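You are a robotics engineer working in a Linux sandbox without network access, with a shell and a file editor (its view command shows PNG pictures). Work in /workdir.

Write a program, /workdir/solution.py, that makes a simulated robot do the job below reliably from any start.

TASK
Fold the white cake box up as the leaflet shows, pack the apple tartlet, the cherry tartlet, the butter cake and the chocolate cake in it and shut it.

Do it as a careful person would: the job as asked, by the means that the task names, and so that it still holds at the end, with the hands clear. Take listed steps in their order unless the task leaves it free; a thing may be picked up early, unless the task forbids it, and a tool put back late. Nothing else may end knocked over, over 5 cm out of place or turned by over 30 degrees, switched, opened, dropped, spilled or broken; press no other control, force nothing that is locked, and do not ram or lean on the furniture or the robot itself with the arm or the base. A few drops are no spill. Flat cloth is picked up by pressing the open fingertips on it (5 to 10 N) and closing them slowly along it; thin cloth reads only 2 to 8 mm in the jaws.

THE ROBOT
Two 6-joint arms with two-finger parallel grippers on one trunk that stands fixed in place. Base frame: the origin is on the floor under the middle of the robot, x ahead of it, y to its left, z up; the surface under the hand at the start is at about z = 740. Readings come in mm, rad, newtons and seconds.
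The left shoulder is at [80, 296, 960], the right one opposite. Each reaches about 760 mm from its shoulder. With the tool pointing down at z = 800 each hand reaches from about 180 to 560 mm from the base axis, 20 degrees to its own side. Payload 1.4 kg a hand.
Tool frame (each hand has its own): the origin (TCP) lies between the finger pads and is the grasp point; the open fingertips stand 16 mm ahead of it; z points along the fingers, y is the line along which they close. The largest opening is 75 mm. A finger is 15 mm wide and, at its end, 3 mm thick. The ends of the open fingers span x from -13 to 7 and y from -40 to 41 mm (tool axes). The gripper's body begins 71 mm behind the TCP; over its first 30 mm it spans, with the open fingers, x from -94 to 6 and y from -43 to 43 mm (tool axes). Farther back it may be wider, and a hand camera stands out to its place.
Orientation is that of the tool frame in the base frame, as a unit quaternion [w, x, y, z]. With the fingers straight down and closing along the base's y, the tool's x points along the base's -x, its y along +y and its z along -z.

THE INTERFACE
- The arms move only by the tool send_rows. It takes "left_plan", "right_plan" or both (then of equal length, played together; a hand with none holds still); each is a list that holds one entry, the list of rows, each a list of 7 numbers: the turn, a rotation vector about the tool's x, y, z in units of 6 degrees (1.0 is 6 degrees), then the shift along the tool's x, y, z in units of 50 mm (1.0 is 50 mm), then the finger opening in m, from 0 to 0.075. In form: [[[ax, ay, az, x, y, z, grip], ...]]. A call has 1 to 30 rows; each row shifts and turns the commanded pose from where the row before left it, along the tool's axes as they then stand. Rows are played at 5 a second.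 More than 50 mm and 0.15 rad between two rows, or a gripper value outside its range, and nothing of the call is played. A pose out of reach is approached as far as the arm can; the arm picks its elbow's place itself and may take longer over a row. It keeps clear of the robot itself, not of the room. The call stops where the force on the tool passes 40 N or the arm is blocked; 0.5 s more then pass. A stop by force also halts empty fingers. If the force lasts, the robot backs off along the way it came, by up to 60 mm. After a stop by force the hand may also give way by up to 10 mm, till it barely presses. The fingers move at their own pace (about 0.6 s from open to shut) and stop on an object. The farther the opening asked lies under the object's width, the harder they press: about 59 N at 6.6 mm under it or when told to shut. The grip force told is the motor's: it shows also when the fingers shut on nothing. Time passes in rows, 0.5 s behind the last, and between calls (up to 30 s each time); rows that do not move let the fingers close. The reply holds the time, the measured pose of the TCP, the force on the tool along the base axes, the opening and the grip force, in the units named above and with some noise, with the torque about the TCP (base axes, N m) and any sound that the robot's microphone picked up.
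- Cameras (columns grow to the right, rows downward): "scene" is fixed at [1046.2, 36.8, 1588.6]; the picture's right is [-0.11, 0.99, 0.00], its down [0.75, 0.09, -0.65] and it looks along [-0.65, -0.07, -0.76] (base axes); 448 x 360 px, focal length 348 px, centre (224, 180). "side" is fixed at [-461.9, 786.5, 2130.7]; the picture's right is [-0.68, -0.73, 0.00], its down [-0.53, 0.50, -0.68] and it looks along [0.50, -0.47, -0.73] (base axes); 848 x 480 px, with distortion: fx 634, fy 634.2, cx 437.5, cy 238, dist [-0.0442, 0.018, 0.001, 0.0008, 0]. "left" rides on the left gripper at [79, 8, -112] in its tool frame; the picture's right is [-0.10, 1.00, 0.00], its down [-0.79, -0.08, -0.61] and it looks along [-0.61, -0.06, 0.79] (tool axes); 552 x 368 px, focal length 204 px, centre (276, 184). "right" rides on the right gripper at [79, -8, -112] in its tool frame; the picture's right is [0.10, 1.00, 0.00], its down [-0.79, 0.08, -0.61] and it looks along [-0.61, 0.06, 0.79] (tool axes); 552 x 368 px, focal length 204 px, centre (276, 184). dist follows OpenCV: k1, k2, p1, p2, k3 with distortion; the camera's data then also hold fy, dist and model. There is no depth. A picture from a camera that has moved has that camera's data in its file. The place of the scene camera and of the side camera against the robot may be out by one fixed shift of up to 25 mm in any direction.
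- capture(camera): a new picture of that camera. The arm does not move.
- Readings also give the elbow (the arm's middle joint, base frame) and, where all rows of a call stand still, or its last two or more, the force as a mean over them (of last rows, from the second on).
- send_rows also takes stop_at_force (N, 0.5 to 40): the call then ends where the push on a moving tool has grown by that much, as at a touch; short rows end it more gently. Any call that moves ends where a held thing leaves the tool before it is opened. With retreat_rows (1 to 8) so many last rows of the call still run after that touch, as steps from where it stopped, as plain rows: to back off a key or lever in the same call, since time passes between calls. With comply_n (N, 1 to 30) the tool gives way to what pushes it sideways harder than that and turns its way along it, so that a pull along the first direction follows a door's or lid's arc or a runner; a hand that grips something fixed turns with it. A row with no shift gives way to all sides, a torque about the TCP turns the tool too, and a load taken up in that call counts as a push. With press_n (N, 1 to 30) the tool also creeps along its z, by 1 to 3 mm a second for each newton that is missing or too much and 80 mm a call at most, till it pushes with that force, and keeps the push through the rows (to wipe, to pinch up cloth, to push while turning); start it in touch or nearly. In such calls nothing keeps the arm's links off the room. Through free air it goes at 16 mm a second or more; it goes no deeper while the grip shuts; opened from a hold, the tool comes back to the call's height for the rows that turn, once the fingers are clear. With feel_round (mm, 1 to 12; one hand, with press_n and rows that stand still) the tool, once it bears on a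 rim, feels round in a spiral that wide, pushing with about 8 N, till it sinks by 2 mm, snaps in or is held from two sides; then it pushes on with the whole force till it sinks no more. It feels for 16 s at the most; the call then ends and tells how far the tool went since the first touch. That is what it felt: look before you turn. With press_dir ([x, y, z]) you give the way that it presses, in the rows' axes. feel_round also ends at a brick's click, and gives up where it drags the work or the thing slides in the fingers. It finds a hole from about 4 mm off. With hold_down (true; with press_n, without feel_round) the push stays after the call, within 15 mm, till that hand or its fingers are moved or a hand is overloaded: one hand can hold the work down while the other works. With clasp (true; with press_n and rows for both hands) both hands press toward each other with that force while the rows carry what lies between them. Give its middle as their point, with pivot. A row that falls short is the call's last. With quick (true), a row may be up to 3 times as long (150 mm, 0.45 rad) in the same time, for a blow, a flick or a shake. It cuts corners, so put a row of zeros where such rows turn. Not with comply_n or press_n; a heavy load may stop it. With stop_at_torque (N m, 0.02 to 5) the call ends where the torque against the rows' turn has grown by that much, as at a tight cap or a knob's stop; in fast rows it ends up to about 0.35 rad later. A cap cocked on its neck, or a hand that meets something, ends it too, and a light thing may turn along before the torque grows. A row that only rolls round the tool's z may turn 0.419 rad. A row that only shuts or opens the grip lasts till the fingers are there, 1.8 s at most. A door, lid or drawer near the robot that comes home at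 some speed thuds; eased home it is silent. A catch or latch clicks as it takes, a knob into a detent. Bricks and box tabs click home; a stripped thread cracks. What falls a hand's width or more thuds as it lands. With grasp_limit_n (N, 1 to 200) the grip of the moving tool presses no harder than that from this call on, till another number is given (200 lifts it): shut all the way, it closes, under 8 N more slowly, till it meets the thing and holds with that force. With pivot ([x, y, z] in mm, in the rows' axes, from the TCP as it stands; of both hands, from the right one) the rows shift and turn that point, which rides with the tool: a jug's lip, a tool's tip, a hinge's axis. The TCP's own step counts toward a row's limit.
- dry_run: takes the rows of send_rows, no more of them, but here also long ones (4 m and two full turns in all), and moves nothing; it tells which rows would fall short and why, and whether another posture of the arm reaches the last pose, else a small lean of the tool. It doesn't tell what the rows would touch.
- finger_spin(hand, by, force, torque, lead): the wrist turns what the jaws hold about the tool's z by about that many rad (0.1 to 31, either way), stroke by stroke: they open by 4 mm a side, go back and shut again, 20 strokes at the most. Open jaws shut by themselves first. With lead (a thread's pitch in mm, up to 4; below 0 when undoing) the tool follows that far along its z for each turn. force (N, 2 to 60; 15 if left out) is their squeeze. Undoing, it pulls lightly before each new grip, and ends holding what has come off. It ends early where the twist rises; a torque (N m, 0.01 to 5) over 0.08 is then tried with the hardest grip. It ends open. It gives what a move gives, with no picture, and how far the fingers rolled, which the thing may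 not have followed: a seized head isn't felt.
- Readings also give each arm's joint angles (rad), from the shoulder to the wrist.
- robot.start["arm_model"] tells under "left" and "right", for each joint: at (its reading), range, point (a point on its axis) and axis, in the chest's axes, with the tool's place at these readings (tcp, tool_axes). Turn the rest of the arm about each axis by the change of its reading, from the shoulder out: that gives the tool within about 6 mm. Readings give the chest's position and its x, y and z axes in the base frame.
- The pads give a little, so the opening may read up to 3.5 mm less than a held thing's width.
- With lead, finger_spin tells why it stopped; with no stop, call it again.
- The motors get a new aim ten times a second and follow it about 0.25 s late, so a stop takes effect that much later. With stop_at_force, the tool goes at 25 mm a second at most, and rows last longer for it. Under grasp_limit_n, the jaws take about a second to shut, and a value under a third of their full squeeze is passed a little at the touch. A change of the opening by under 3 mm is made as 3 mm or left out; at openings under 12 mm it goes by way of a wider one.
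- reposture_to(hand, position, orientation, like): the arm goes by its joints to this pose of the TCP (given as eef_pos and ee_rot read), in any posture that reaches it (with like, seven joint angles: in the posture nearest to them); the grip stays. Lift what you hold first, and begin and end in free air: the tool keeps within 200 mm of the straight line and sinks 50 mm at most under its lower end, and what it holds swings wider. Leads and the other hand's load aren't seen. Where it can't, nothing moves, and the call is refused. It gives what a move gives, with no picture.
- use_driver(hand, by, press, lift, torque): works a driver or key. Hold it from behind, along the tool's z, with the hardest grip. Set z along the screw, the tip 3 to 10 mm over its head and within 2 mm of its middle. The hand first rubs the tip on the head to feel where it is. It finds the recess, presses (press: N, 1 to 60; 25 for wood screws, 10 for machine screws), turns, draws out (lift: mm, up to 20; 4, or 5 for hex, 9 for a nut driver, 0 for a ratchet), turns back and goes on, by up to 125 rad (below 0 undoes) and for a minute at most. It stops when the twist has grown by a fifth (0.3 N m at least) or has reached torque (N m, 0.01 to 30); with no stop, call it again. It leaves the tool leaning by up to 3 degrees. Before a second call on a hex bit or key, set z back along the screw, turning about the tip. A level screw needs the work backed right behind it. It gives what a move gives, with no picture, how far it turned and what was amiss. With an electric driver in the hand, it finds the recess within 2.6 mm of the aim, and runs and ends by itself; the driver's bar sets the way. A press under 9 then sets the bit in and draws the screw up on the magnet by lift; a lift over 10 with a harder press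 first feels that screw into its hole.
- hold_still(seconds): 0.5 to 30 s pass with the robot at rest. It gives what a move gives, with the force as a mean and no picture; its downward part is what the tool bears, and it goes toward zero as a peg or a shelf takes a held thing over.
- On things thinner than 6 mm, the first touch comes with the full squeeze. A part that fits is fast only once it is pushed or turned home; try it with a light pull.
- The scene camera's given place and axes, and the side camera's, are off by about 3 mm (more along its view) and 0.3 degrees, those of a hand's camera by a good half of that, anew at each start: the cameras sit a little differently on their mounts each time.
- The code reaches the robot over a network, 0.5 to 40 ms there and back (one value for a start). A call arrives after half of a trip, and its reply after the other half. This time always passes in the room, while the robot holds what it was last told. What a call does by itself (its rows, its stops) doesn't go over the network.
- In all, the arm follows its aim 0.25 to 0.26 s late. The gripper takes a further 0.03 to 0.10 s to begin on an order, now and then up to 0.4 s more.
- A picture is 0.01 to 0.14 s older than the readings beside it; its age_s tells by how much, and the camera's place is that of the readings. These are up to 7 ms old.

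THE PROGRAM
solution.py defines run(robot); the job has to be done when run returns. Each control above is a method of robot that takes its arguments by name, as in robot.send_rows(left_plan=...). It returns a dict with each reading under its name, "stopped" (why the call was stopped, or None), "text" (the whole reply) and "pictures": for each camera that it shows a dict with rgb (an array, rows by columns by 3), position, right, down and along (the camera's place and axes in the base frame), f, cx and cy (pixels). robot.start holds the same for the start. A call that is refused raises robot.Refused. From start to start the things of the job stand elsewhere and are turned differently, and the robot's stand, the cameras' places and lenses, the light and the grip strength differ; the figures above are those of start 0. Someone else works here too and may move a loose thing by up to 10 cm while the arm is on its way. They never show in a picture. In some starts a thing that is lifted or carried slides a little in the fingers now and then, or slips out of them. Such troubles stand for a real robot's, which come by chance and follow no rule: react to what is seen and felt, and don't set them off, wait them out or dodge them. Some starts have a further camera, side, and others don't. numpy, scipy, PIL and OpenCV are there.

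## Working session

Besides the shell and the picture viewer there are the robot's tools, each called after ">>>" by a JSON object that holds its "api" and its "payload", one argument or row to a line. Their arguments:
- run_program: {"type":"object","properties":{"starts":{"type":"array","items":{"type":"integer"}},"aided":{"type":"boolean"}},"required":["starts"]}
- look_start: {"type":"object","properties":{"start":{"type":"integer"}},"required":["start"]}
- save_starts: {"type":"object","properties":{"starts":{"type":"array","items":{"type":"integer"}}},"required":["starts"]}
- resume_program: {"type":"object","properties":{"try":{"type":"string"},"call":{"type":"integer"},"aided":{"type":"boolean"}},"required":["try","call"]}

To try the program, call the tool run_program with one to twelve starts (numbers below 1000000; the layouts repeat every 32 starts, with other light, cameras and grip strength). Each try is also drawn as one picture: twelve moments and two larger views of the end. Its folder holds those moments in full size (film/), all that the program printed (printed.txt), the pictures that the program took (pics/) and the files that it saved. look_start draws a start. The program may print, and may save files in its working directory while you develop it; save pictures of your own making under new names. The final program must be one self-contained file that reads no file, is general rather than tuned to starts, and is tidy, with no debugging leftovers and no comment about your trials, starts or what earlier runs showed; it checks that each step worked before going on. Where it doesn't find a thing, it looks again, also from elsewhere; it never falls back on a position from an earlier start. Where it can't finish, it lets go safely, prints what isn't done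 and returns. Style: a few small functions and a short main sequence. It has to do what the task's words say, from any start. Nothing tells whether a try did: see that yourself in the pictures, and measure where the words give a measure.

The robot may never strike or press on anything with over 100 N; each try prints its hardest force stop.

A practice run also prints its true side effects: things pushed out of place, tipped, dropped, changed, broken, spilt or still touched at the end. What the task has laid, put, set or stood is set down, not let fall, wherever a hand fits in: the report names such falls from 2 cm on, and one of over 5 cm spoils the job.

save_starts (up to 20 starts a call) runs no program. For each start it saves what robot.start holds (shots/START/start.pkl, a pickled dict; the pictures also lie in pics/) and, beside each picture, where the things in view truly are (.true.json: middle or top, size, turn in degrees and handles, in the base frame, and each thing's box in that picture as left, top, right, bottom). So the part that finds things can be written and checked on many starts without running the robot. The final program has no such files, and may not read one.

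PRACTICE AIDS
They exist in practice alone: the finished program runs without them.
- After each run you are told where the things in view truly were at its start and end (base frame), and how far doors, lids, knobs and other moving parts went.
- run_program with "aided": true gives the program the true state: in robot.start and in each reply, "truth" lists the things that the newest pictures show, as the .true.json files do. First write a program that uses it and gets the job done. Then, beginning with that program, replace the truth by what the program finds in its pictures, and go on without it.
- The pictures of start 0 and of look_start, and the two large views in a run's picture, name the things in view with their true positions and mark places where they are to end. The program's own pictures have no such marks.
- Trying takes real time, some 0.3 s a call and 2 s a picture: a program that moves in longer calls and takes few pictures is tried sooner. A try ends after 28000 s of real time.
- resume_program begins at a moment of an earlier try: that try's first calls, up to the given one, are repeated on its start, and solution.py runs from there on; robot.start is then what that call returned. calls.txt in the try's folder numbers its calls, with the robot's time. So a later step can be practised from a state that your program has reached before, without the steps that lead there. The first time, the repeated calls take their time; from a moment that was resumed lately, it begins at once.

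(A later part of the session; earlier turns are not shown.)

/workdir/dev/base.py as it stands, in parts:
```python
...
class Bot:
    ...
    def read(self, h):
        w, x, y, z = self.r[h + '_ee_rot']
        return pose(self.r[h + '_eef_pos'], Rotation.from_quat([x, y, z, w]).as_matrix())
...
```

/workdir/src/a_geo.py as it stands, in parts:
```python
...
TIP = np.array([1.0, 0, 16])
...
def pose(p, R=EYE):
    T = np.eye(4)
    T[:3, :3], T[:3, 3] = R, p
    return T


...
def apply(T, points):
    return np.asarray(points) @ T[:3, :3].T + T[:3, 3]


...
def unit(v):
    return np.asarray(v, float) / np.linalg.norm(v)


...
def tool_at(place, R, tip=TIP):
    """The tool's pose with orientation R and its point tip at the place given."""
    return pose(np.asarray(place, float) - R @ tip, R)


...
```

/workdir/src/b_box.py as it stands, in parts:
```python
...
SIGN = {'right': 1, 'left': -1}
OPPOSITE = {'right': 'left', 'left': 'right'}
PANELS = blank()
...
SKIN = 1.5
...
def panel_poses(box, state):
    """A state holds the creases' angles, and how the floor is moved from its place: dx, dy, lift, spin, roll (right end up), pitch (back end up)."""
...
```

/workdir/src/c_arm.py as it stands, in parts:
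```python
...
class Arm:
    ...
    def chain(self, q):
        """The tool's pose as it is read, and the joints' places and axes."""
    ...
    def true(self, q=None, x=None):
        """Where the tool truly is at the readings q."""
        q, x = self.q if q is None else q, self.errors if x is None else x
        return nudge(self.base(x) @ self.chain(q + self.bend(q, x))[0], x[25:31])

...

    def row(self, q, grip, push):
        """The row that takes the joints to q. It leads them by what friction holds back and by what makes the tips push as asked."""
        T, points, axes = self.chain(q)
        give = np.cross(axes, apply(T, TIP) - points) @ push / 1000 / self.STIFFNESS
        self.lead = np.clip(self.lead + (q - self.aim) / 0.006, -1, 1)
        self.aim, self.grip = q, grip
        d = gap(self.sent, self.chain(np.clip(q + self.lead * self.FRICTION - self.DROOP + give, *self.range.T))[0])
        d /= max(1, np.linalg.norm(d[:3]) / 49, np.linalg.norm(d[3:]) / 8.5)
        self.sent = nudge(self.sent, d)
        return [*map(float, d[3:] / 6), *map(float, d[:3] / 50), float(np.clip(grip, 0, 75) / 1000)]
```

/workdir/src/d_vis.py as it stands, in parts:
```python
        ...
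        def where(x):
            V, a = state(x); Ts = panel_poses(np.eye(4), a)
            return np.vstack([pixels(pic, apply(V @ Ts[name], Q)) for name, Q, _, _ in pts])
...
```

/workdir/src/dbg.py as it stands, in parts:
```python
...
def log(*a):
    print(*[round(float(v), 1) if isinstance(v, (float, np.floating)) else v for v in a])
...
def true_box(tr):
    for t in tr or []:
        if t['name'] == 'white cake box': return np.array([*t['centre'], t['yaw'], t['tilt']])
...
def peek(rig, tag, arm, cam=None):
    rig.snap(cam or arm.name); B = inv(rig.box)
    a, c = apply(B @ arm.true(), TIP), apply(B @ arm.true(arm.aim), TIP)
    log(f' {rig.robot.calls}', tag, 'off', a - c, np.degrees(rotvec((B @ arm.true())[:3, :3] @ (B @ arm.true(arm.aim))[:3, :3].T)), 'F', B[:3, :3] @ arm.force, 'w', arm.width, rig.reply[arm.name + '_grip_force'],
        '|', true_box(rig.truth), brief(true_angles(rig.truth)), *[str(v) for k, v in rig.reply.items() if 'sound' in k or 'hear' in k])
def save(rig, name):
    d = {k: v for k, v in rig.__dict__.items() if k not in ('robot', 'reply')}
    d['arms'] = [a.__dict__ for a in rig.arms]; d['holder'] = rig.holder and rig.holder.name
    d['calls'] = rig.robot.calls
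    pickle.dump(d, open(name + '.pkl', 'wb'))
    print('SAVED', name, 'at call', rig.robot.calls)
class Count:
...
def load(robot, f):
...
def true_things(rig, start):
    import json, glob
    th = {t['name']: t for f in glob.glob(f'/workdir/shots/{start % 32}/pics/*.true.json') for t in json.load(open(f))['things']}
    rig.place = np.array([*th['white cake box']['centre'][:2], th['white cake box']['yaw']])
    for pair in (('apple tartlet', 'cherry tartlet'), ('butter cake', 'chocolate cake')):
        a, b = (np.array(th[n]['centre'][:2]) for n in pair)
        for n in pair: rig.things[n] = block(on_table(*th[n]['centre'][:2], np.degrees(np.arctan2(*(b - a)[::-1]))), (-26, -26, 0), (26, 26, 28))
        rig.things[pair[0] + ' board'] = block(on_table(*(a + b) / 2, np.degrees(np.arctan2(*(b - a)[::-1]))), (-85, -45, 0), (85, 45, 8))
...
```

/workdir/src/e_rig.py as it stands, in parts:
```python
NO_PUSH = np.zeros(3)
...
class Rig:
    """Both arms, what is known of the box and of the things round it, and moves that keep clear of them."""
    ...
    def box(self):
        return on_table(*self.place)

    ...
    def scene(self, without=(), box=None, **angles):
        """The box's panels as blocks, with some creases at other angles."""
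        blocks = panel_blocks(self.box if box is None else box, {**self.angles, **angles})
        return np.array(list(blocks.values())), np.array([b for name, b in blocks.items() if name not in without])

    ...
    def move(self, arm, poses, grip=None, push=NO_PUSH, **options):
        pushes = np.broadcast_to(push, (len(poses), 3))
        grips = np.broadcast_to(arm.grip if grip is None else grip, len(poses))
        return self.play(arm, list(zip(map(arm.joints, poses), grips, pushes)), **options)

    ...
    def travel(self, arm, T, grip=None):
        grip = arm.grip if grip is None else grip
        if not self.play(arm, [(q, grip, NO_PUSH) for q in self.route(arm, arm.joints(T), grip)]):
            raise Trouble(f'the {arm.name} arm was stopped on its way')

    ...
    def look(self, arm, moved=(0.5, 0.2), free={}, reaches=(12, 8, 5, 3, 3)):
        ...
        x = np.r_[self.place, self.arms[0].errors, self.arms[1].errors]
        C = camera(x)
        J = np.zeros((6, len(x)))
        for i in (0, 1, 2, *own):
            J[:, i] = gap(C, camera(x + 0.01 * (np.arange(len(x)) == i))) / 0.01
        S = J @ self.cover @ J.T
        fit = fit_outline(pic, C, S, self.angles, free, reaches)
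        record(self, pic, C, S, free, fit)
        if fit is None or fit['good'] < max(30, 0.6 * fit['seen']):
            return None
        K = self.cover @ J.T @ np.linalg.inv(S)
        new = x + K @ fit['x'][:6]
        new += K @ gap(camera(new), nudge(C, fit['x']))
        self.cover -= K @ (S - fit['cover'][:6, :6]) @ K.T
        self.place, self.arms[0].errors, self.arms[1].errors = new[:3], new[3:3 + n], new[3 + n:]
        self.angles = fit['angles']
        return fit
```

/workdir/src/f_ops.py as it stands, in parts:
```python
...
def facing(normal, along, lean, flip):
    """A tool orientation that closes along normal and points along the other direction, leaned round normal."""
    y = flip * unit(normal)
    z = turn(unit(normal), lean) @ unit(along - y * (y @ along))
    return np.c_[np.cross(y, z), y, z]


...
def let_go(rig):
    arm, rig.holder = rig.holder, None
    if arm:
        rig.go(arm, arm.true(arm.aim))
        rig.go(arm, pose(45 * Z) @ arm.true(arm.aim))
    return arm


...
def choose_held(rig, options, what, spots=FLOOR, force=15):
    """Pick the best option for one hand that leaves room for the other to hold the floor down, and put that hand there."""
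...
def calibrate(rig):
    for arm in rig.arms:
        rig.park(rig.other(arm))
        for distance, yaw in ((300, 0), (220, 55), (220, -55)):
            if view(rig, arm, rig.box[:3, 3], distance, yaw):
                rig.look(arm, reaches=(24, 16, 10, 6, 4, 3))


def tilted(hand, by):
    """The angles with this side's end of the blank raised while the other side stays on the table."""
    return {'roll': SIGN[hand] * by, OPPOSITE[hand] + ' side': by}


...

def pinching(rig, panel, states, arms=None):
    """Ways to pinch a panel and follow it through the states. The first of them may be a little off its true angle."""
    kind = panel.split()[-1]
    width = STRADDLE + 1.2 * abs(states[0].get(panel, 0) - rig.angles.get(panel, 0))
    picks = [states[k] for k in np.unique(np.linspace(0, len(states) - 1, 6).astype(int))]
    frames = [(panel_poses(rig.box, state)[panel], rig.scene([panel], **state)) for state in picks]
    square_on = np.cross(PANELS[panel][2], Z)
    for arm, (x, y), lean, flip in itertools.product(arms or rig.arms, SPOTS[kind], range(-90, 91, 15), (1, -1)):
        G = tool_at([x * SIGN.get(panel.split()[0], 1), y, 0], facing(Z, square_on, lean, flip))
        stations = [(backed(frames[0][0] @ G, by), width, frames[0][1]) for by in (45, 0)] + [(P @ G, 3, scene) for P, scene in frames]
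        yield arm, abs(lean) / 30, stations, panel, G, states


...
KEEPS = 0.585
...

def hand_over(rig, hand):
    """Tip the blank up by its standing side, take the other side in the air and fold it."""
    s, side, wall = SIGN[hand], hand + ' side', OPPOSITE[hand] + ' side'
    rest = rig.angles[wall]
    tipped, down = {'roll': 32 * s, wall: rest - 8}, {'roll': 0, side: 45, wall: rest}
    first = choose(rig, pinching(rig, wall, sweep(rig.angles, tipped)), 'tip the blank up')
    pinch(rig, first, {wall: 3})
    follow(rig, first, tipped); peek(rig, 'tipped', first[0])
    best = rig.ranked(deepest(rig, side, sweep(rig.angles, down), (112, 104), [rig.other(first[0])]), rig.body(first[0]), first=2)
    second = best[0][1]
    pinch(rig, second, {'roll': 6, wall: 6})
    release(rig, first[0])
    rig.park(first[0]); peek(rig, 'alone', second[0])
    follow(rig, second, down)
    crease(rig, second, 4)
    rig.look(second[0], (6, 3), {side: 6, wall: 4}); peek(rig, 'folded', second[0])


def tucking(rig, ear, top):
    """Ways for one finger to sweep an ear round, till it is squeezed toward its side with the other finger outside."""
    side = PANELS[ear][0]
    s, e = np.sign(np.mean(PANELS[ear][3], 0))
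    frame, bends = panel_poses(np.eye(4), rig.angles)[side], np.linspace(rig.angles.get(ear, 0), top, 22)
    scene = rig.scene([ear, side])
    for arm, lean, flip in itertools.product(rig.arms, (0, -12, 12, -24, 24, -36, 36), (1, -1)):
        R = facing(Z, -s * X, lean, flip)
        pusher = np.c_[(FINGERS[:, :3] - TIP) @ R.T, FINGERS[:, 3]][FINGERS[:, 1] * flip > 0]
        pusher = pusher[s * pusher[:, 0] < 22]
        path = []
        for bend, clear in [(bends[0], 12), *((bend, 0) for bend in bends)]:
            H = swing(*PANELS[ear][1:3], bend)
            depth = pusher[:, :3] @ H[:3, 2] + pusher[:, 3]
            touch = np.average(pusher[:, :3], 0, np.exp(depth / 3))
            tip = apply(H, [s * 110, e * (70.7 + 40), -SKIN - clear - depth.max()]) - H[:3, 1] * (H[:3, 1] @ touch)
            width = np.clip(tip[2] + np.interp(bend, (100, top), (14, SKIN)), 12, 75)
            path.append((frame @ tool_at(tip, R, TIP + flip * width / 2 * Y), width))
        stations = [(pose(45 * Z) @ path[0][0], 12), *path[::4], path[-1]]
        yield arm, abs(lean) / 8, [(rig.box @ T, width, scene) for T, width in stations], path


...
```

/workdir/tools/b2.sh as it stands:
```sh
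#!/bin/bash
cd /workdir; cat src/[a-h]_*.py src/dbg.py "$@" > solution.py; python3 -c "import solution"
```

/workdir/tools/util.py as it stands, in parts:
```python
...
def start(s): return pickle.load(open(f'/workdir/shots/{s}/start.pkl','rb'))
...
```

>>> {"api": "resume_program", "payload": {
  "try": "022_start20",
  "call": 107,
  "aided": true
}}

```text
start 20: the program ran to its end; ended at 225 s after 24 calls; force stops 0; side effects: none; picture: runs/023_start20/film.png
truly, at the start (base frame, mm): white cake box middle [403.0, 38.0, 741.0], turned -104.0 degrees; apple tartlet middle [360.0, 291.0, 757.0], turned 1.0 degrees; white cake box inside top [405.0, 38.0, 743.0], turned -104.0 degrees; cherry tartlet middle [359.0, 377.0, 757.0], turned 41.0 degrees; butter cake middle [294.0, -331.0, 757.0], turned -6.0 degrees; chocolate cake middle [380.0, -324.0, 757.0], turned 34.0 degrees; white cake box right side middle [377.0, -69.0, 741.0], turned to 0.0 degrees (shut 90.0, open 0.0); white cake box right front ear middle [280.0, -44.0, 741.0], turned to -0.0 degrees (shut 90.0, open 0.0); white cake box left front ear middle [333.0, 169.0, 741.0], turned to -0.0 degrees (shut 90.0, open 0.0); white cake box right back ear middle [471.0, -92.0, 741.0], turned to 0.0 degrees (shut 90.0, open 0.0); white cake box front wall middle [308.0, 62.0, 741.0], turned to -0.0 degrees (shut 90.0, open 0.0); white cake box wall top middle [282.0, 68.0, 741.0], turned to -0.0 degrees (shut 90.0, open 0.0); white cake box inner wall middle [257.0, 75.0, 741.0], turned to 0.0 degrees (shut 90.0, open 0.0); white cake box left side middle [430.0, 145.0, 741.0], turned to 0.0 degrees (shut 90.0, open 0.0); white cake box back wall middle [498.0,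 15.0, 741.0], turned to -0.0 degrees (shut 90.0, open 0.0); tartlet board middle [359.0, 334.0, 744.0], turned 1.0 degrees
truly, at the end (base frame, mm): white cake box middle [402.0, 37.0, 742.0], turned -104.0 degrees; apple tartlet middle [360.0, 291.0, 757.0], turned 1.0 degrees; white cake box inside top [404.0, 37.0, 743.0], turned -104.0 degrees; cherry tartlet middle [359.0, 377.0, 757.0], turned 41.0 degrees; butter cake middle [294.0, -331.0, 757.0], turned -6.0 degrees; chocolate cake middle [380.0, -324.0, 757.0], turned 34.0 degrees; white cake box left side middle [426.0, 133.0, 762.0], turned to 59.3 degrees (shut 90.0, open 0.0); white cake box left front ear middle [329.0, 158.0, 762.0], turned to -0.3 degrees (shut 90.0, open 0.0); white cake box right side middle [375.0, -69.0, 742.0], turned to 0.7 degrees (shut 90.0, open 0.0); white cake box right front ear middle [278.0, -45.0, 742.0], turned to 0.4 degrees (shut 90.0, open 0.0); white cake box left back ear middle [520.0, 109.0, 762.0], turned to 0.1 degrees (shut 90.0, open 0.0); tartlet board middle [359.0, 334.0, 744.0], turned 1.0 degrees; white cake box front wall middle [307.0, 61.0, 742.0], turned to 0.2 degrees (shut 90.0, open 0.0); white cake box wall top middle [281.0, 68.0, 742.0], turned to -0.0 degrees (shut 90.0, open 0.0); white cake box right back ear middle [469.0, -93.0, 742.0], turned to 0.5 degrees (shut 90.0, open 0.0); white cake box inner wall middle [255.0, 75.0, 742.0], turned to -0.0 degrees (shut 90.0, open 0.0)
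truly, parts that move: white cake box right side turns from 90 (shut) to 0 (open) degrees: 0 at the start, 0 to 0.7 on the way, 0.7 at the end; white cake box right front ear turns from 90 (shut) to 0 (open) degrees: -0 at the start, -0 to 0.5 on the way, 0.4 at the end; white cake box left front ear turns from 90 (shut) to 0 (open) degrees: -0 at the start, -0.3 to -0 on the way, -0.3 at the end; white cake box right back ear turns from 90 (shut) to 0 (open) degrees: 0 at the start, 0 to 0.6 on the way, 0.5 at the end; white cake box front wall turns from 90 (shut) to 0 (open) degrees: -0 at the start, -0 to 0.3 on the way, 0.2 at the end; white cake box wall top turns from 90 (shut) to 0 (open) degrees: -0 at the start, -0 to -0 on the way, -0 at the end; white cake box inner wall turns from 90 (shut) to 0 (open) degrees: 0 at the start, 0 to 0 on the way, -0 at the end; white cake box left side turns from 90 (shut) to 0 (open) degrees: 0 at the start, 0 to 76.5 on the way, 59.3 at the end
  cheat [ 403.   35.  744. -104.    1.] ls=40.2 rs=0.7
up 15
  cheat [ 398.   36.  752. -104.    2.] ls=39.9 rs=0.7
up 30
  cheat [ 398.   38.  769. -104.    2.] ls=39.9 rs=0.7
up 45
  cheat [ 399.   38.  783. -104.    2.] ls=39.9 rs=0.7 bac=-1.0
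up 15
  cheat [ 401.   38.  756. -104.    1.] ls=39.9 rs=0.7
up 0
  cheat [ 402.   37.  745. -104.    2.] ls=39.8 rs=0.7
  cheat [ 402.   37.  742. -104.    0.] ls=59.3 rs=0.7
  cheat [ 402.   37.  742. -104.    0.] ls=59.3 rs=0.7
  cheat [ 402.   37.  742. -104.    0.] ls=59.3 rs=0.7
```

```bash
cd /workdir && cat runs/021_start20/printed.txt | cut -c1-200; echo; cat runs/020_start20/printed.txt | cut -c1-200; echo; cat runs/019_start20/printed.txt | cut -c1-200; echo; cat runs/018_start20/printed.txt | cut -c1-200
```

```text
 79 bent 115 8 off [ 2.3 -1.2  4.3] [ 0.1 -1.1 -0. ] F [-1.8 -3.4  1. ] w 2.2 50.0 | [ 402.   37.  742. -104.    0.] ls=113.5 lbe=0.8 fro=0.7 rs=0.7 lw=1.3
 83 open off [-0.4 -3.   2.3] [ 0.2 -0.   0.2] F [ 0.2  1.2 -0.7] w 59.4 0.3 | [ 401.   37.  742. -104.    0.] ls=66.4 lbe=0.8 fro=0.7 lw=1.3 rs=0.7
 86 bent 134 8 off [ 0.8 -1.6  3.4] [-0.2 -0.6  0.2] F [-0.4 -0.3  0.6] w 2.2 49.8 | [ 405.   37.  743. -104.    1.] ls=132.5 lbe=0.7 rs=0.7
 90 open off [ 0.6 -4.7 -0.3] [-0.2  0.1 -0.1] F [0.4 1.3 0.3] w 60.1 0.0 | [ 402.   38.  742. -104.    0.] ls=75.5 lw=1.3 rs=0.7
  look94 156 172 348 [ 0.   1.4  2.3  0.1 -0.1  0.3] left side:77.6/75.5
SAVED fold at call 94

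 79 bent 100 0 off [ 1.9 -0.4  4.5] [ 0.4 -1.2 -0.2] F [ 0.3 -0.4 -0.1] w 2.2 49.7 | [ 402.   36.  742. -104.    0.] ls=98.4 lbe=0.8 fro=0.7 rs=0.7 lw=1.3
 82 open off [ 0.  -1.9  1.2] [ 0.1 -0.   0.1] F [-0.  -1.2  0.4] w 59.4 0.0 | [ 401.   36.  742. -104.    0.] ls=48.7 lbe=0.8 fro=0.7 lw=1.3
 85 bent 100 3 off [ 1.8 -1.6  4.4] [ 0.2 -0.8  0.1] F [-1.1 -0.9  1.2] w 2.2 49.8 | [ 401.   37.  742. -104.    0.] ls=98.8 lbe=0.8 fro=0.7 rs=0.7 lw=1.3
 89 open off [-0.5 -2.5  1.4] [ 0.1 -0.1 -0. ] F [ 0.5 -1.7  0.7] w 60.1 0.1 | [ 400.   36.  742. -104.    0.] ls=55.7 lbe=0.8 fro=0.7 lw=1.3
 92 bent 100 10 off [ 0.1 -2.   3.1] [ 0.1 -0.8  0.3] F [-0.9 -4.4  5.1] w 2.2 50.1 | [ 401.   39.  742. -104.    0.] ls=98.9 lbe=0.8 rs=0.7 lw=1.3
 96 open off [-0.8 -3.4 -0. ] [-0.1 -0.  -0.1] F [ 0.8 -0.6  0. ] w 60.1 0.0 | [ 399.   38.  742. -104.    0.] ls=57.8 lbe=0.8 lw=1.3
 99 bent 100 30 off [ 0.8 -1.1  3.1] [ 0.1 -0.7  0.2] F [-1.5 -1.5  1.1] w 2.2 49.8 | [ 400.   38.  742. -104.    0.] ls=98.9 lbe=0.8 rs=0.7 lw=1.3
 103 open off [-0.7 -3.1  1.1] [ 0.  -0.   0.1] F [ 0.1 -1.4 -0.1] w 60.5 0.0 | [ 397.   38.  742. -104.    0.] ls=57.8 lbe=0.8 lw=1.3
 106 bent 100 60 off [ 1.4 -1.1  3.3] [ 0.1 -1.   0.3] F [-0.5 -3.1  2.6] w 2.2 50.1 | [ 397.   38.  742. -104.    0.] ls=98.7 lbe=0.8 lw=1.3 rs=0.7
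 111 open off [-0.5 -1.9  0.5] [-0.1 -0.   0.1] F [-0.8  0.5  0. ] w 60.3 0.1 | [ 396.   37.  742. -104.    0.] ls=57.9 lbe=0.8 lw=1.3
 114 bent 100 120 off [ 1.3 -1.8  4.1] [ 0.1 -0.8  0.4] F [-0.8 -2.6 -0.1] w 2.2 49.1 | [ 397.   38.  742. -104.    0.] ls=98.7 lbe=0.8 lw=1.3 rs=0.7
 121 open off [-0.5 -0.5  2.5] [0.2 0.  0.2] F [-0.1 -0.2  0.2] w 60.1 0.1 | [ 396.   37.  742. -104.    0.] ls=57.9 lbe=0.7 lw=1.2
 124 bent 125 0 off [ 1.6 -1.8  3.8] [-0.1 -0.9  0.4] F [-2.7 -3.3  0.8] w 2.2 50.3 | [ 397.   39.  742. -103.    0.] ls=123.8 lbe=0.7 lw=1.2
 127 open off [-1.2 -1.   2.6] [ 0.2 -0.1  0.2] F [ 0.2 -0.8  1.1] w 60.5 0.1 | [ 395.   39.  742. -104.    0.] ls=60.2 lbe=0.7 lw=1.2
 130 later off [-0.7 -1.1  2.6] [ 0.2 -0.2  0.1] F [-0.8 -0.7  0.6] w 60.5 0.1 | [ 395.   39.  742. -104.    0.] ls=60.2 lbe=0.7 lw=1.2

plan raise a side left 19.0 hold (0, -45)
  look54 138 159 253 [-1.8 -0.4 -0.2  0.1  0.4 -0. ] 
  look57 90 98 286 [ 2.1  0.7 -1.2 -0.   0.5 -0.5] 
 59 edge off [ 2.9 -2.6  1.7] [-0.2 -0.  -0. ] F [-7.1  1.4  4.4] w 45.1 2.0 | [ 403.   38.  741. -104.    0.] ls=9.0 fro=0.7 lbe=0.8 rs=0.7
 61 top off [ 0.5 -1.9  1.8] [-0.3 -0.5  0.2] F [-4.1  0.3 -1.6] w 44.9 1.4 | [ 403.   38.  741. -104.    0.] ls=61.9 fro=0.7 lbe=0.8 rs=0.7
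 63 down off [-0.4 -2.5  0.7] [-0.4  0.  -0.1] F [-1.1 -1.4  0.6] w 44.9 1.0 | [ 403.   38.  741. -104.    0.] ls=50.5 fro=0.7 lbe=0.8 rs=0.7
 65 off off [ 0.3 -2.3  1. ] [-0.   0.1  0.1] F [-0.1 -2.4  1.8] w 44.7 0.1 | [ 403.   38.  741. -104.    0.] ls=29.7 fro=0.7 lbe=0.8 rs=0.7
  look66 79 80 277 [ 0.1  0.1 -0.3 -0.1 -0.1 -0. ] left side:32.0/29.7
  cheat [ 403.   38.  741. -104.    0.] ls=29.7 fro=0.7 lbe=0.8 rs=0.7
SAVED lift at call 67
plan fold left 13.4
  look73 153 164 351 [ 1.8  2.3  2.1  0.4 -0.1 -0.1] left side:28.8/29.7
 77 pinched off [-3.2 -1.   4.8] [-0.5 -0.1  0.4] F [-1.6  1.   0.1] w 2.2 50.2 | [ 402.   36.  742. -104.    1.] ls=29.2 lbe=0.8 bac=0.7 fro=0.7 lw=1.3
SAVED pinched at call 77
 79 bent 80 off [3.3 0.6 8.8] [ 0.3 -1.7  0.4] F [-0.1 -2.4 -0.3] w 2.2 49.7 | [ 403.   32.  742. -104.    0.] ls=77.8 lbe=0.8 fro=0.7 lw=1.3 rs=0.7
 82 open off [0.8 0.7 5.2] [ 0.5 -0.6  0. ] F [ 0.7 -1.   0.7] w 44.4 0.1 | [ 401.   30.  742. -104.    0.] ls=37.6 lbe=0.8 fro=0.7 lw=1.3
 84 bent 80 off [ 8.9  0.4 11.3] [-0.  -3.2  0.2] F [-0.  -1.6  4.1] w 2.0 49.4 | [ 401.   25.  741. -104.    0.] ls=76.2 lbe=0.7 fro=0.7 lw=1.3 rs=0.7
 88 open off [ 2.6 -1.5  5.3] [-0.1 -1.   0.2] F [ 0.7 -1.8  0.5] w 45.3 0.1 | [ 401.   27.  742. -104.    0.] ls=43.1 lbe=0.7 fro=0.7 lw=1.3
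 90 bent 90 off [ 7.4 -0.7 10.7] [-0.  -2.8  0.7] F [ 0.4 -1.   4. ] w 2.2 49.4 | [ 402.   28.  742. -103.    0.] ls=86.5 lbe=0.7 lw=1.3 rs=0.7
 93 open off [ 2.9 -2.2  5.7] [ 0.2 -1.   0.2] F [-0.5 -0.3  0.1] w 44.9 0.1 | [ 401.   27.  742. -103.    0.] ls=45.6 lbe=0.7 lw=1.3
 95 later off [ 2.9 -2.2  5.7] [ 0.2 -1.   0.2] F [-0.5 -0.3  0.1] w 44.9 0.1 | [ 401.   27.  742. -103.    0.] ls=45.6 lbe=0.7 lw=1.3
 97 bent 112 off [ 6.8 -4.1 10.7] [-0.3 -2.2  0.4] F [-0.8 -2.6  4. ] w 2.2 50.0 | [ 400.   33.  742. -104.    0.] ls=109.3 lbe=0.7 fro=0.7 lw=1.3
 100 open off [ 0.9 -1.   8.4] [ 0.4 -0.7  0.1] F [0.1 0.4 0.1] w 44.7 0.0 | [ 400.   29.  742. -104.    0.] ls=54.8 lbe=0.7 lw=1.3
  cheat [ 399.   23.  742. -103.    0.] ls=54.8 lbe=0.7 lw=1.3
SAVED fold at call 103

 45 eased off [-0.9 -4.9 -1.4] [-0.8 -0.2 -0.1] F [ 2.8  1.7 10.3] w 0.0 38.3 | [ 403.   38.  744. -104.    2.] ls=1.7 rs=0.7 lbe=0.8 fro=0.8
 48 free off [-0.8 -0.8 -0.2] [-0.1 -0.1 -0.2] F [-0.2 -0.4 -1.3] w 0.0 38.0 | [ 403.   39.  742. -104.    0.] ls=9.2 rs=0.7 lbe=0.8 fro=0.8
 50 later off [-0.8 -0.8 -0.2] [-0.1 -0.1 -0.2] F [-0.2 -0.4 -1.3] w 0.0 38.0 | [ 403.   39.  742. -104.    0.] ls=9.2 rs=0.7 lbe=0.8 fro=0.8
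  cheat [ 403.   39.  742. -104.    0.] ls=9.2 rs=0.7 lbe=0.8 fro=0.8
SAVED free at call 51
plan scoop left 20.0
  look54 129 146 278 [ 1.4  3.7  0.7  0.3  0.3 -0.4] left side:8.6/9.2
 56 scoop off [-2.1 -4.2 -1. ] [-0.6  0.1  0.2] F [-0.  -0.7  0.9] w 40.0 0.0 | [ 403.   39.  742. -104.    0.] ls=9.2 lbe=0.8 fro=0.8 lw=1.3
 58 scoop off [-4.1 -2.6  1.3] [-0.5  0.2  0.4] F [-2.7  1.4  1.6] w 40.0 0.1 | [ 403.   39.  742. -104.    0.] ls=9.2 lbe=0.8 fro=0.8 lw=1.3
 60 scoop off [-2.7 -3.5 -3.5] [-0.8  0.6  0.2] F [-0.7  2.  -1.1] w 40.0 1.0 | [ 403.   23.  750. -103.    4.] ls=11.0 lbe=0.8 fro=0.8 lw=1.3
 62 scoop off [-1.7 -0.5  1.8] [ 0.3  0.3 -0.2] F [ 1.1 -1.1 -0.7] w 0.0 38.1 | [ 402.   16.  742. -102.    0.] ls=11.3 lw=1.3
SAVED scoop at call 62
 64 down off [-0.7 -1.8  1.5] [-0.3 -0.2  0.2] F [-0.6  0.7  1. ] w 0.0 37.8 | [ 402.   16.  742. -102.    0.] ls=11.3 lw=1.3
SAVED down at call 64
 66 bent 80 off [-2.  -2.8 -0.4] [-0.3  0.1  0.3] F [ 0.2 -1.5 -0.7] w 0.0 38.2 | [ 402.   15.  742. -102.    0.] ls=9.0 lw=1.3
 69 open off [ 0.2 -1.6  2.9] [ 0.  -0.3 -0.1] F [0.9 1.2 1.8] w 44.4 0.1 | [ 401.   24.  745. -103.    2.] ls=5.1 lw=1.3
 71 bent 80 off [-1.4 -2.4 -1.5] [-0.4  0.2 -0. ] F [-0.9 -1.1 -0.7] w 0.0 36.7 | [ 401.   21.  742. -103.    0.] ls=9.2 lw=1.3
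 75 open off [-1.5 -2.7  2.5] [-0.1  0.   0.2] F [ 0.3 -0.7  1.8] w 44.4 0.0 | [ 402.   30.  745. -103.    2.] ls=4.9 lw=1.3
 77 bent 90 off [-2.1  0.3  2.8] [0.5 0.  0.1] F [ 0.2 -1.8  0.6] w 0.0 38.9 | [ 402.   28.  742. -103.    0.] ls=9.2 lw=1.3
 80 open off [-0.3 -3.3  0.2] [-0.  -0.1  0.1] F [ 0.6 -0.4  1. ] w 45.1 0.0 | [ 402.   31.  742. -103.    0.] ls=7.4 lw=1.3
 82 later off [-0.3 -3.3  0.2] [-0.  -0.1  0.1] F [ 0.6 -0.4  1. ] w 45.1 0.0 | [ 402.   31.  743. -103.    1.] ls=7.4 lw=1.3
 84 bent 112 off [-1.7 -1.5  0.7] [ 0.1 -0.2  0.1] F [-1.5 -3.2  0. ] w 0.0 38.7 | [ 402.   31.  742. -103.    0.] ls=9.1 lw=1.3
 87 open off [-2.8 -3.5 -0.8] [-0.5  0.1 -0.1] F [ 0.9  2.6 -2. ] w 45.3 0.1 | [ 402.   31.  742. -103.    0.] ls=9.1 lw=1.3
  cheat [ 402.   31.  742. -103.    0.] ls=9.1 lw=1.3
SAVED fold at call 90
```

```bash
cd /workdir
python3 - <<'E'
s=open('/workdir/src/f_ops.py').read()
a=s.index("def tilted(hand, by):"); b=s.index("def pinching(")
new='''def tilted(rig, panel, by):
    """The state with the blank tipped up about a crease whose panel stays on the table."""
    s = np.sign(PANELS[panel][1][0])
    return {'roll': -s * by, panel: by}


def rubbing(rig, panel, edges, states, roll):
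    """Ways for the inner face of one finger to take a point of a panel's edge along through the states."""
    width, out = 45, np.cross(Z, PANELS[panel][2])
    frames = [panel_poses(np.eye(4), {**rig.angles, **angles})[panel] for angles in states]
    picks = np.unique(np.linspace(0, len(states) - 1, 2 + len(states) // 15).astype(int))
    scenes = {k: rig.scene([panel, *PANELS][:1 if roll > 10 else None], **states[k]) for k in picks}
    finger = unit(Z + np.tan(np.radians(roll)) * out)
    along = np.array([F[:3, :3] @ out for F in frames])
    past = np.cross(finger, along) @ PANELS[panel][2]
    inward = -np.where(past[:, None] > 0, along, finger)
    for arm, (cost, edge), lean, flip in itertools.product(rig.arms, enumerate(edges), (0, -15, 15, -30, 30, -42, 42), (1, -1)):
        R = facing(np.tan(np.radians(roll)) * Z - out, -Z, lean, flip)
        arc = np.array([apply(F, [*edge, -SKIN]) for F in frames])
        first = min((arc[0, 2] - 5 * abs(R[2, 0])) / finger[2], 12)
        overlap = np.interp(np.maximum.accumulate(past), (0, 0.4), (first, 12 - 5 * abs(R[2, 0])))
        path = [tool_at(p, R, TIP - flip * width / 2 * Y) for p in arc + overlap[:, None] * inward]
        stations = [(pose(14 * out + 30 * Z) @ path[0], 0), (pose(14 * out) @ path[0], 0)] + [(path[k], k) for k in scenes]
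        yield arm, abs(lean) / 4 + cost, [(rig.box @ T, width, scenes[k]) for T, k in stations], path, out, along


def steer(rig, arm, rows):
    """Play rows of a pose and a push, both in the box's frame."""
    return rig.move(arm, [rig.box @ T for T, _ in rows], push=[rig.box[:3, :3] @ push for _, push in rows])


def engage(rig, option, press, free={}):
    """Bring the fingertip down beside the panel's edge, and against it."""
    arm, _, stations, path, out, _ = option
    rig.travel(arm, stations[0][0], stations[0][1])
    rig.look(arm, free=free)
    steer(rig, arm, [(pose(off * out + up * Z) @ path[0], -inward * out - down * Z) for off, up, inward, down in (
        (13, 18, 0, 0), (12, 9, 0, 0), (12, 4, 0, 0), (12, 1, 0, 0), (11, 0, 0, 1.5), (7, 0, 1, 2), (3, 0, 1.5, 2),
        *((0, 0, part * press, 3) for part in (0.35, 0.55, 0.8, 1)))])
    peek(rig, 'edge', arm)


def pry(rig, panel, edges, spots):
    """Hold a panel down and tip the rest of the blank up by the opposite edge, so that the panel stays a little raised."""
    hand, kind = panel.split()
    s, tilts = SIGN[hand], np.r_[0:6:0.75, 6:43:2]
    options = rubbing(rig, f'{OPPOSITE[hand]} {kind}', [(-s * x, y) for x, y in edges], [tilted(rig, panel, by) for by in tilts], 8)
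    option = choose_held(rig, options, 'pry up the ' + panel, [(s * x, y) for x, y in spots], 26)
    arm, _, _, path, out, along = option
    engage(rig, option, 7)
    pushes = 1.2 * np.cross(PANELS[panel][2], -along) - 7 * along
    steer(rig, arm, list(zip(path, pushes))); peek(rig, 'top', arm)
    down = path[:12:-1]
    steer(rig, arm, [(T, -press * out) for T, press in zip(down, np.linspace(6, 2, len(down)))]
          + [(pose(off * out - 2 * Z) @ path[12], NO_PUSH) for off in (0, 4, 10, 20, 35)])
    let_go(rig)
    rig.angles[panel] = 9
    rig.look(arm, (2, 1), {panel: 5}); peek(rig, 'pried', arm)


def bend(rig, panel, edges, spots, top, force):
    """Push a raised panel over with a fingertip, well past upright, and let its crease set there."""
    s, axis = SIGN[panel.split()[0]], PANELS[panel][2]
    bends = np.r_[np.arange(rig.angles[panel], 40, 2.5), np.arange(top, max(40, rig.angles[panel]), -4)[::-1]]
    options = rubbing(rig, panel, [(s * x, y) for x, y in edges], [{panel: a} for a in bends], 25)
    option = choose_held(rig, options, 'bend the ' + panel, [(s * x, y) for x, y in spots], 26)
    arm, _, _, path, out, along = option
    engage(rig, option, 7)
    normal = np.cross(axis, along)
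    ways = normal * np.interp(bends, (65, 90), (1, 1.33))[:, None] - along * np.interp(bends, (9, 65), (1.5, 0))[:, None]
    cuts = np.r_[0, np.searchsorted(bends, (60, 90, 120, 140)), len(bends)]
    for part in [*map(slice, cuts, cuts[1:]), slice(-1, None), slice(-1, None)]:
        steer(rig, arm, list(zip(path[part], force * ways[part])))
        lag = arm.lag(rig.box[:3, :3] @ normal[part][-1])
        force += 0.6 * lag
        log('  at', bends[part][-1], 'lag', lag, 'force', force)
    peek(rig, 'bent', arm)
    rig.robot.hold_still(seconds=6)
    rest = KEEPS * top
    back = np.flatnonzero(bends > rest - 8)[::-2]
    steer(rig, arm, [(path[k], force * ways[k] * max(0, bends[k] - rest) / (top - rest)) for k in back]
          + [(pose(off * out + up * Z) @ path[back[-1]], NO_PUSH) for off, up in ((6, 4), (12, 15), (15, 30), (15, 45))])
    rig.angles[panel] = rest
    rig.look(arm, (2, 1), {panel: 8}); peek(rig, 'set', arm)


'''
s=s[:a]+new+s[b:]
a=s.index("def hand_over("); b=s.index("def tucking(")
s=s[:a]+s[b:]
open('/workdir/src/f_ops.py','w').write(s)
s=open('/workdir/src/c_arm.py').read()
s=s.replace('''    def row(self, q, grip, push):''','''    def lag(self, way):
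        """The push along a direction that the tips lack to reach their aim."""
        T, points, axes = self.chain(self.q)
        levers = np.cross(axes, apply(T, TIP) - points) @ way
        return levers @ (self.aim - self.q) / (levers ** 2 @ (1e-3 / self.STIFFNESS))

    def row(self, q, grip, push):''')
open('/workdir/src/c_arm.py','w').write(s)
s=open('/workdir/src/e_rig.py').read()
s=s.replace("fit['good'] < max(30, 0.6 * fit['seen'])","fit['good'] < max(30, 0.6 * fit['seen'], 0.15 * fit['all'])")
open('/workdir/src/e_rig.py','w').write(s)
s=open('/workdir/src/dbg.py').read()
s+='''
def begin(robot):
    """A rig placed by the true positions of the layout that the start's truth matches."""
    import json, glob
    rig = Rig(Count(robot))
    tb = true_box(robot.start['truth'])
    def dist(n):
        for f in glob.glob(f'/workdir/shots/{n}/pics/*.true.json'):
            b = true_box(json.load(open(f))['things'])
            if b is not None: return np.abs(b - tb).sum()
    rig.layout = min(range(32), key=dist)
    true_things(rig, rig.layout)
    return rig
'''
open('/workdir/src/dbg.py','w').write(s)
E
cat > dev/g2.py <<'E'
SIDE_EDGES = [(134, y) for y in (0, 30, -30, 55, -55)]
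def run(robot):
    rig = begin(robot)
    calibrate(rig); save(rig, 'cal')
    for side in ('left side', 'right side'):
        pry(rig, side, SIDE_EDGES, [(103, y) for y in (0, -35, 35)]); save(rig, 'pried' + side[0])
    for side in ('left side', 'right side'):
        bend(rig, side, SIDE_EDGES, [(x, y) for x in (-15, -40) for y in (0, -45, 45)], 158, 4.2); save(rig, 'bent' + side[0])
E
tools/b2.sh dev/g2.py; python3 tools/summ.py; cat tools/map1.py
```

```text
0 4 box [377.0, 157.0, 741.0] [173.0, 148.0] -110.0 in [146.0, 111.0] cb ([380.0, -149.0], -168.0) tb ([403.0, 375.0], 62.0) [[441, 354], [365, 395], [371, -107], [389, -191]] 960.0 [1.0, 0.0, 0.0]
1 4 box [429.0, -17.0, 741.0] [173.0, 148.0] -68.0 in [146.0, 111.0] cb None tb ([357.0, 302.0], 4.0) [[360, 259], [354, 345], [531, -291], [531, -377]] 959.9 [1.0, 0.0, 0.0]
2 4 box [473.0, 197.0, 741.0] [173.0, 148.0] -70.0 in [146.0, 111.0] cb ([563.0, -205.0], 40.0) tb ([467.0, 478.0], -161.0) [[453, 519], [481, 438], [591, -238], [536, -172]] 960.1 [1.0, 0.0, 0.0]
3 4 box [408.0, -87.0, 741.0] [173.0, 148.0] -67.0 in [146.0, 111.0] cb None tb ([352.0, 255.0], 154.0) [[370, 294], [333, 216], [507, -286], [554, -359]] 959.9 [1.0, 0.0, 0.0]
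4 4 box [468.0, 69.0, 741.0] [173.0, 148.0] 95.0 in [146.0, 111.0] cb ([318.0, -299.0], 154.0) tb None [[266, 327], [351, 339], [337, -260], [299, -338]] 959.9 [1.0, 0.0, 0.0]
5 4 box [402.0, 20.0, 741.0] [173.0, 148.0] -111.0 in [146.0, 111.0] cb ([365.0, -271.0], 98.0) tb ([467.0, 314.0], -11.0) [[459, 272], [475, 356], [408, -265], [323, -277]] 959.9 [1.0, 0.0, 0.0]
6 4 box [405.0, -21.0, 741.0] [173.0, 148.0] -102.0 in [146.0, 111.0] cb None tb None [[394, 322], [429, 401], [332, -402], [416, -385]] 960.1 [1.0, 0.0, 0.0]
7 4 box [457.0, -94.0, 741.0] [173.0, 148.0] -99.0 in [146.0, 111.0] cb ([410.0, -300.0], 106.0) tb ([376.0, 210.0], -53.0) [[342, 184], [410, 236], [451, -289], [368, -312]] 960.0 [1.0, 0.0, 0.0]
8 4 box [335.0, -4.0, 741.0] [173.0, 148.0] -86.0 in [146.0, 111.0] cb None tb ([301.0, 349.0], 116.0) [[340, 368], [262, 331], [554, -258], [469, -272]] 959.9 [1.0, 0.0, 0.0]
9 4 box [408.0, -30.0, 741.0] [173.0, 148.0] -46.0 in [146.0, 111.0] cb ([362.0, -314.0], 118.0) tb ([283.0, 298.0], -10.0) [[275, 255], [290, 340], [400, -293], [324, -334]] 959.9 [1.0, 0.0, 0.0]
10 4 box [391.0, 61.0, 741.0] [173.0, 148.0] -112.0 in [146.0, 111.0] cb None tb ([359.0, 348.0], -79.0) [[317, 340], [401, 357], [327, -239], [385, -303]] 960.1 [1.0, 0.0, 0.0]
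11 4 box [449.0, 70.0, 741.0] [173.0, 148.0] -97.0 in [146.0, 111.0] cb ([437.0, -242.0], 26.0) tb ([498.0, 300.0], -61.0) [[460, 279], [536, 320], [456, -280], [418, -203]] 960.0 [1.0, 0.0, 0.0]
12 4 box [447.0, -102.0, 741.0] [173.0, 148.0] -57.0 in [146.0, 111.0] cb ([375.0, -416.0], -96.0) tb ([403.0, 185.0], 64.0) [[442, 166], [365, 204], [332, -412], [418, -421]] 959.9 [1.0, 0.0, 0.0]
13 4 box [464.0, 5.0, 741.0] [173.0, 148.0] -60.0 in [146.0, 111.0] cb ([536.0, -260.0], -5.0) tb ([461.0, 367.0], 68.0) [[501, 350], [421, 383], [532, -303], [540, -217]] 959.9 [1.0, 0.0, 0.0]
14 4 box [416.0, 178.0, 741.0] [173.0, 148.0] -73.0 in [146.0, 111.0] cb ([426.0, -164.0], -15.0) tb ([366.0, 414.0], 62.0) [[404, 394], [328, 434], [415, -206], [437, -123]] 959.9 [1.0, 0.0, 0.0]
15 4 box [325.0, 109.0, 741.0] [173.0, 148.0] -98.0 in [146.0, 111.0] cb ([355.0, -137.0], -91.0) tb ([409.0, 419.0], 160.0) [[424, 459], [394, 379], [312, -136], [398, -138]] 959.9 [1.0, 0.0, 0.0]
16 4 box [411.0, -59.0, 741.0] [173.0, 148.0] -57.0 in [146.0, 111.0] cb None tb ([350.0, 287.0], -151.0) [[329, 325], [371, 250], [403, -383], [317, -388]] 960.1 [1.0, 0.0, 0.0]
17 4 box [395.0, 28.0, 741.0] [173.0, 148.0] -55.0 in [146.0, 111.0] cb ([405.0, -295.0], 42.0) tb ([289.0, 308.0], 40.0) [[317, 274], [262, 341], [434, -327], [377, -262]] 960.2 [1.0, 0.0, 0.0]
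18 4 box [338.0, 122.0, 741.0] [173.0, 148.0] -99.0 in [146.0, 111.0] cb ([362.0, -191.0], 165.0) tb ([327.0, 394.0], -167.0) [[317, 435], [337, 352], [373, -150], [351, -233]] 960.0 [1.0, 0.0, 0.0]
19 4 box [383.0, -23.0, 741.0] [173.0, 148.0] -105.0 in [146.0, 111.0] cb ([361.0, -321.0], 14.0) tb None [[405, 346], [461, 281], [371, -363], [350, -279]] 960.0 [1.0, 0.0, 0.0]
20 4 box [403.0, 38.0, 741.0] [173.0, 148.0] -104.0 in [146.0, 111.0] cb None tb ([359.0, 334.0], 1.0) [[360, 291], [359, 377], [294, -331], [380, -324]] 959.9 [1.0, 0.0, 0.0]
21 4 box [520.0, 147.0, 741.0] [173.0, 148.0] 79.0 in [146.0, 111.0] cb ([453.0, -298.0], -20.0) tb None [[630, 418], [547, 439], [438, -338], [468, -258]] 960.0 [1.0, 0.0, 0.0]
22 4 box [386.0, 13.0, 741.0] [173.0, 148.0] 69.0 in [146.0, 111.0] cb ([326.0, -302.0], -149.0) tb None [[351, 392], [339, 307], [303, -265], [348, -339]] 960.0 [1.0, 0.0, 0.0]
23 4 box [490.0, 160.0, 741.0] [173.0, 148.0] -43.0 in [146.0, 111.0] cb ([476.0, -275.0], 122.0) tb ([459.0, 438.0], -39.0) [[432, 404], [486, 471], [512, -252], [439, -298]] 960.1 [1.0, 0.0, 0.0]
24 4 box [408.0, 129.0, 741.0] [173.0, 148.0] -92.0 in [146.0, 111.0] cb None tb ([409.0, 354.0], 114.0) [[448, 372], [369, 337], [425, -272], [349, -232]] 960.2 [1.0, 0.0, 0.0]
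25 4 box [401.0, 128.0, 741.0] [173.0, 148.0] -123.0 in [146.0, 111.0] cb ([457.0, -189.0], 72.0) tb None [[551, 314], [535, 399], [498, -202], [416, -175]] 960.2 [1.0, 0.0, 0.0]
26 4 box [358.0, 48.0, 741.0] [173.0, 148.0] 161.0 in [146.0, 111.0] cb None tb ([368.0, 401.0], -156.0) [[350, 440], [386, 361], [530, -313], [446, -332]] 960.0 [1.0, 0.0, 0.0]
27 4 box [346.0, -85.0, 741.0] [173.0, 148.0] -90.0 in [146.0, 111.0] cb ([327.0, -308.0], -99.0) tb ([318.0, 194.0], 99.0) [[360, 201], [275, 187], [285, -301], [370, -314]] 959.9 [1.0, 0.0, 0.0]
28 4 box [449.0, 65.0, 741.0] [173.0, 148.0] -108.0 in [146.0, 111.0] cb None tb ([539.0, 430.0], -86.0) [[496, 427], [581, 434], [556, -252], [552, -338]] 960.1 [1.0, 0.0, 0.0]
29 4 box [465.0, -44.0, 741.0] [173.0, 148.0] -114.0 in [146.0, 111.0] cb ([370.0, -390.0], -69.0) tb ([360.0, 190.0], 83.0) [[402, 185], [317, 195], [330, -405], [410, -374]] 960.0 [1.0, 0.0, 0.0]
30 4 box [414.0, 112.0, 741.0] [173.0, 148.0] -81.0 in [146.0, 111.0] cb ([448.0, -140.0], -28.0) tb ([412.0, 398.0], 135.0) [[442, 429], [382, 368], [428, -178], [468, -102]] 959.9 [1.0, 0.0, 0.0]
31 4 box [359.0, 65.0, 741.0] [173.0, 148.0] -88.0 in [146.0, 111.0] cb ([387.0, -228.0], -77.0) tb None [[528, 269], [446, 297], [345, -238], [429, -218]] 960.1 [1.0, 0.0, 0.0]
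['apple tartlet', 'butter cake', 'cake board', 'cherry tartlet', 'chocolate cake', 'tartlet board', 'white cake box', 'white cake box back wall', 'white cake box front wall', 'white cake box inner wall', 'white cake box inside', 'white cake box left back ear', 'white cake box left front ear', 'white cake box left lid wing', 'white cake box left side', 'white cake box lid', 'white cake box lid flap', 'white cake box right back ear', 'white cake box right front ear', 'white cake box right lid wing', 'white cake box right side', 'white cake box wall top']
import sys,time; sys.path.insert(0,'/workdir')
from solution import *
rig=load(None,'021_start20/fold'); rig.things={}
for a in rig.arms: a.errors=Arm.TYPICAL.copy()
def best(panel,start,lo,tops,arms=None):
    for top in tops:
        st=sweep({**start,panel:lo},{panel:top})
        b=rig.ranked([(o[0],0,o[2]) for o in pinching(rig,panel,st,arms)])
        if b and b[0][0]>=6: return f'{top}{b[0][1][0].name[0]}'
    return '----'
for yaw in (-120,-90,-60):
    print('yaw',yaw,'right side from 90 | right front ear | right back ear;  y=-120..120')
    for x in (280,330,380,430):
        row=[[],[],[]]
        for y in (-120,-60,0,60,120):
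            rig.place=np.array([x,y,yaw])
            row[0].append(best('right side',{'left side':78},90,(155,150,143,135,125)))
            row[1].append(best('right front ear',{'left side':80,'right side':80},0,(150,135,120)))
            row[2].append(best('right back ear',{'left side':80,'right side':80},0,(150,135,120)))
        print(x,' | '.join(' '.join(r) for r in row))
```

```bash
cd /workdir && cat > tools/dry.py <<'E'
"""Run solution.run without physics: python3 tools/dry.py [-v] layouts..."""
import sys, time, pickle, json, glob, os
os.environ['OMP_NUM_THREADS'] = os.environ['OPENBLAS_NUM_THREADS'] = '1'
sys.path.insert(0, '/workdir')
import numpy as np, solution as S
from multiprocessing import Pool
class Fake:
    Refused = Exception
    def __init__(self, n):
        self.start = pickle.load(open(f'/workdir/shots/{n}/start.pkl', 'rb'))
        self.start['truth'] = [t for f in glob.glob(f'/workdir/shots/{n}/pics/*.true.json') for t in json.load(open(f))['things']]
        self.t = 0
    def hold_still(self, seconds): self.t += seconds; return {}
def play(self, arm, steps, **o):
    self.robot.r.t += 0.2 * len(steps) + 0.5
    for q, g, p in steps: arm.aim = arm.q = q; arm.grip = g; arm.width = max(g, 2.2)
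    arm.read = arm.chain(arm.q)[0]
    return True
S.Rig.play = play
S.Rig.look = lambda *a, **k: True
S.peek = S.cheat = S.save = lambda *a, **k: None
if hasattr(S, 'dry_setup'): S.dry_setup(S)
V = '-v' in sys.argv
def one(n):
    out = []
    S.log = lambda *a: out.append(' '.join(str(round(float(v))) if isinstance(v, (float, np.floating)) else str(v) for v in a)) if str(a[0]).startswith('plan') else None
    r = Fake(n); t = time.time()
    try: S.run(r); end = 'ok'
    except S.Trouble as e: end = 'TROUBLE ' + str(e)
    return f'{n}: {end} sim {r.t:.0f}s cpu {time.time() - t:.0f}s' + (''.join('\n    ' + o for o in out) if V else '')
ns = [int(a) for a in sys.argv[1:] if a != '-v'] or range(32)
with Pool(2) as p:
    for line in p.imap(one, ns): print(line, flush=True)
E
time python3 tools/dry.py -v 20 8; time python3 tools/dry.py
```

```text
20: ok sim 172s cpu 2s
    plan pry up the left side right 20 hold (-103, 0)
    plan pry up the right side left 20 hold (103, 0)
    plan bend the left side left 19 hold (40, 0)
    plan bend the right side right 19 hold (-15, -45)
8: ok sim 165s cpu 2s
    plan pry up the left side right 20 hold (-103, 0)
    plan pry up the right side left 20 hold (103, 0)
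    plan bend the left side left 19 hold (15, -45)
    plan bend the right side right 19 hold (-40, 0)
0: ok sim 178s cpu 2s
1: ok sim 182s cpu 2s
2: ok sim 181s cpu 2s
3: ok sim 175s cpu 2s
4: ok sim 199s cpu 2s
5: ok sim 176s cpu 2s
6: ok sim 172s cpu 2s
7: ok sim 178s cpu 2s
8: ok sim 165s cpu 2s
9: ok sim 181s cpu 2s
10: ok sim 177s cpu 2s
11: ok sim 180s cpu 2s
12: ok sim 185s cpu 2s
13: ok sim 177s cpu 2s
14: ok sim 167s cpu 2s
15: ok sim 159s cpu 2s
16: ok sim 182s cpu 2s
17: ok sim 183s cpu 2s
18: ok sim 160s cpu 2s
19: ok sim 168s cpu 2s
20: ok sim 172s cpu 2s
21: ok sim 207s cpu 2s
22: ok sim 176s cpu 2s
23: ok sim 185s cpu 2s
24: ok sim 171s cpu 2s
25: ok sim 187s cpu 2s
26: ok sim 206s cpu 2s
27: ok sim 167s cpu 2s
28: ok sim 184s cpu 2s
29: ok sim 186s cpu 2s
30: ok sim 176s cpu 2s
31: ok sim 168s cpu 2s
real	0m2.013s
user	0m3.361s
sys	0m0.141s

real	0m27.869s
user	0m53.775s
sys	0m0.132s
```

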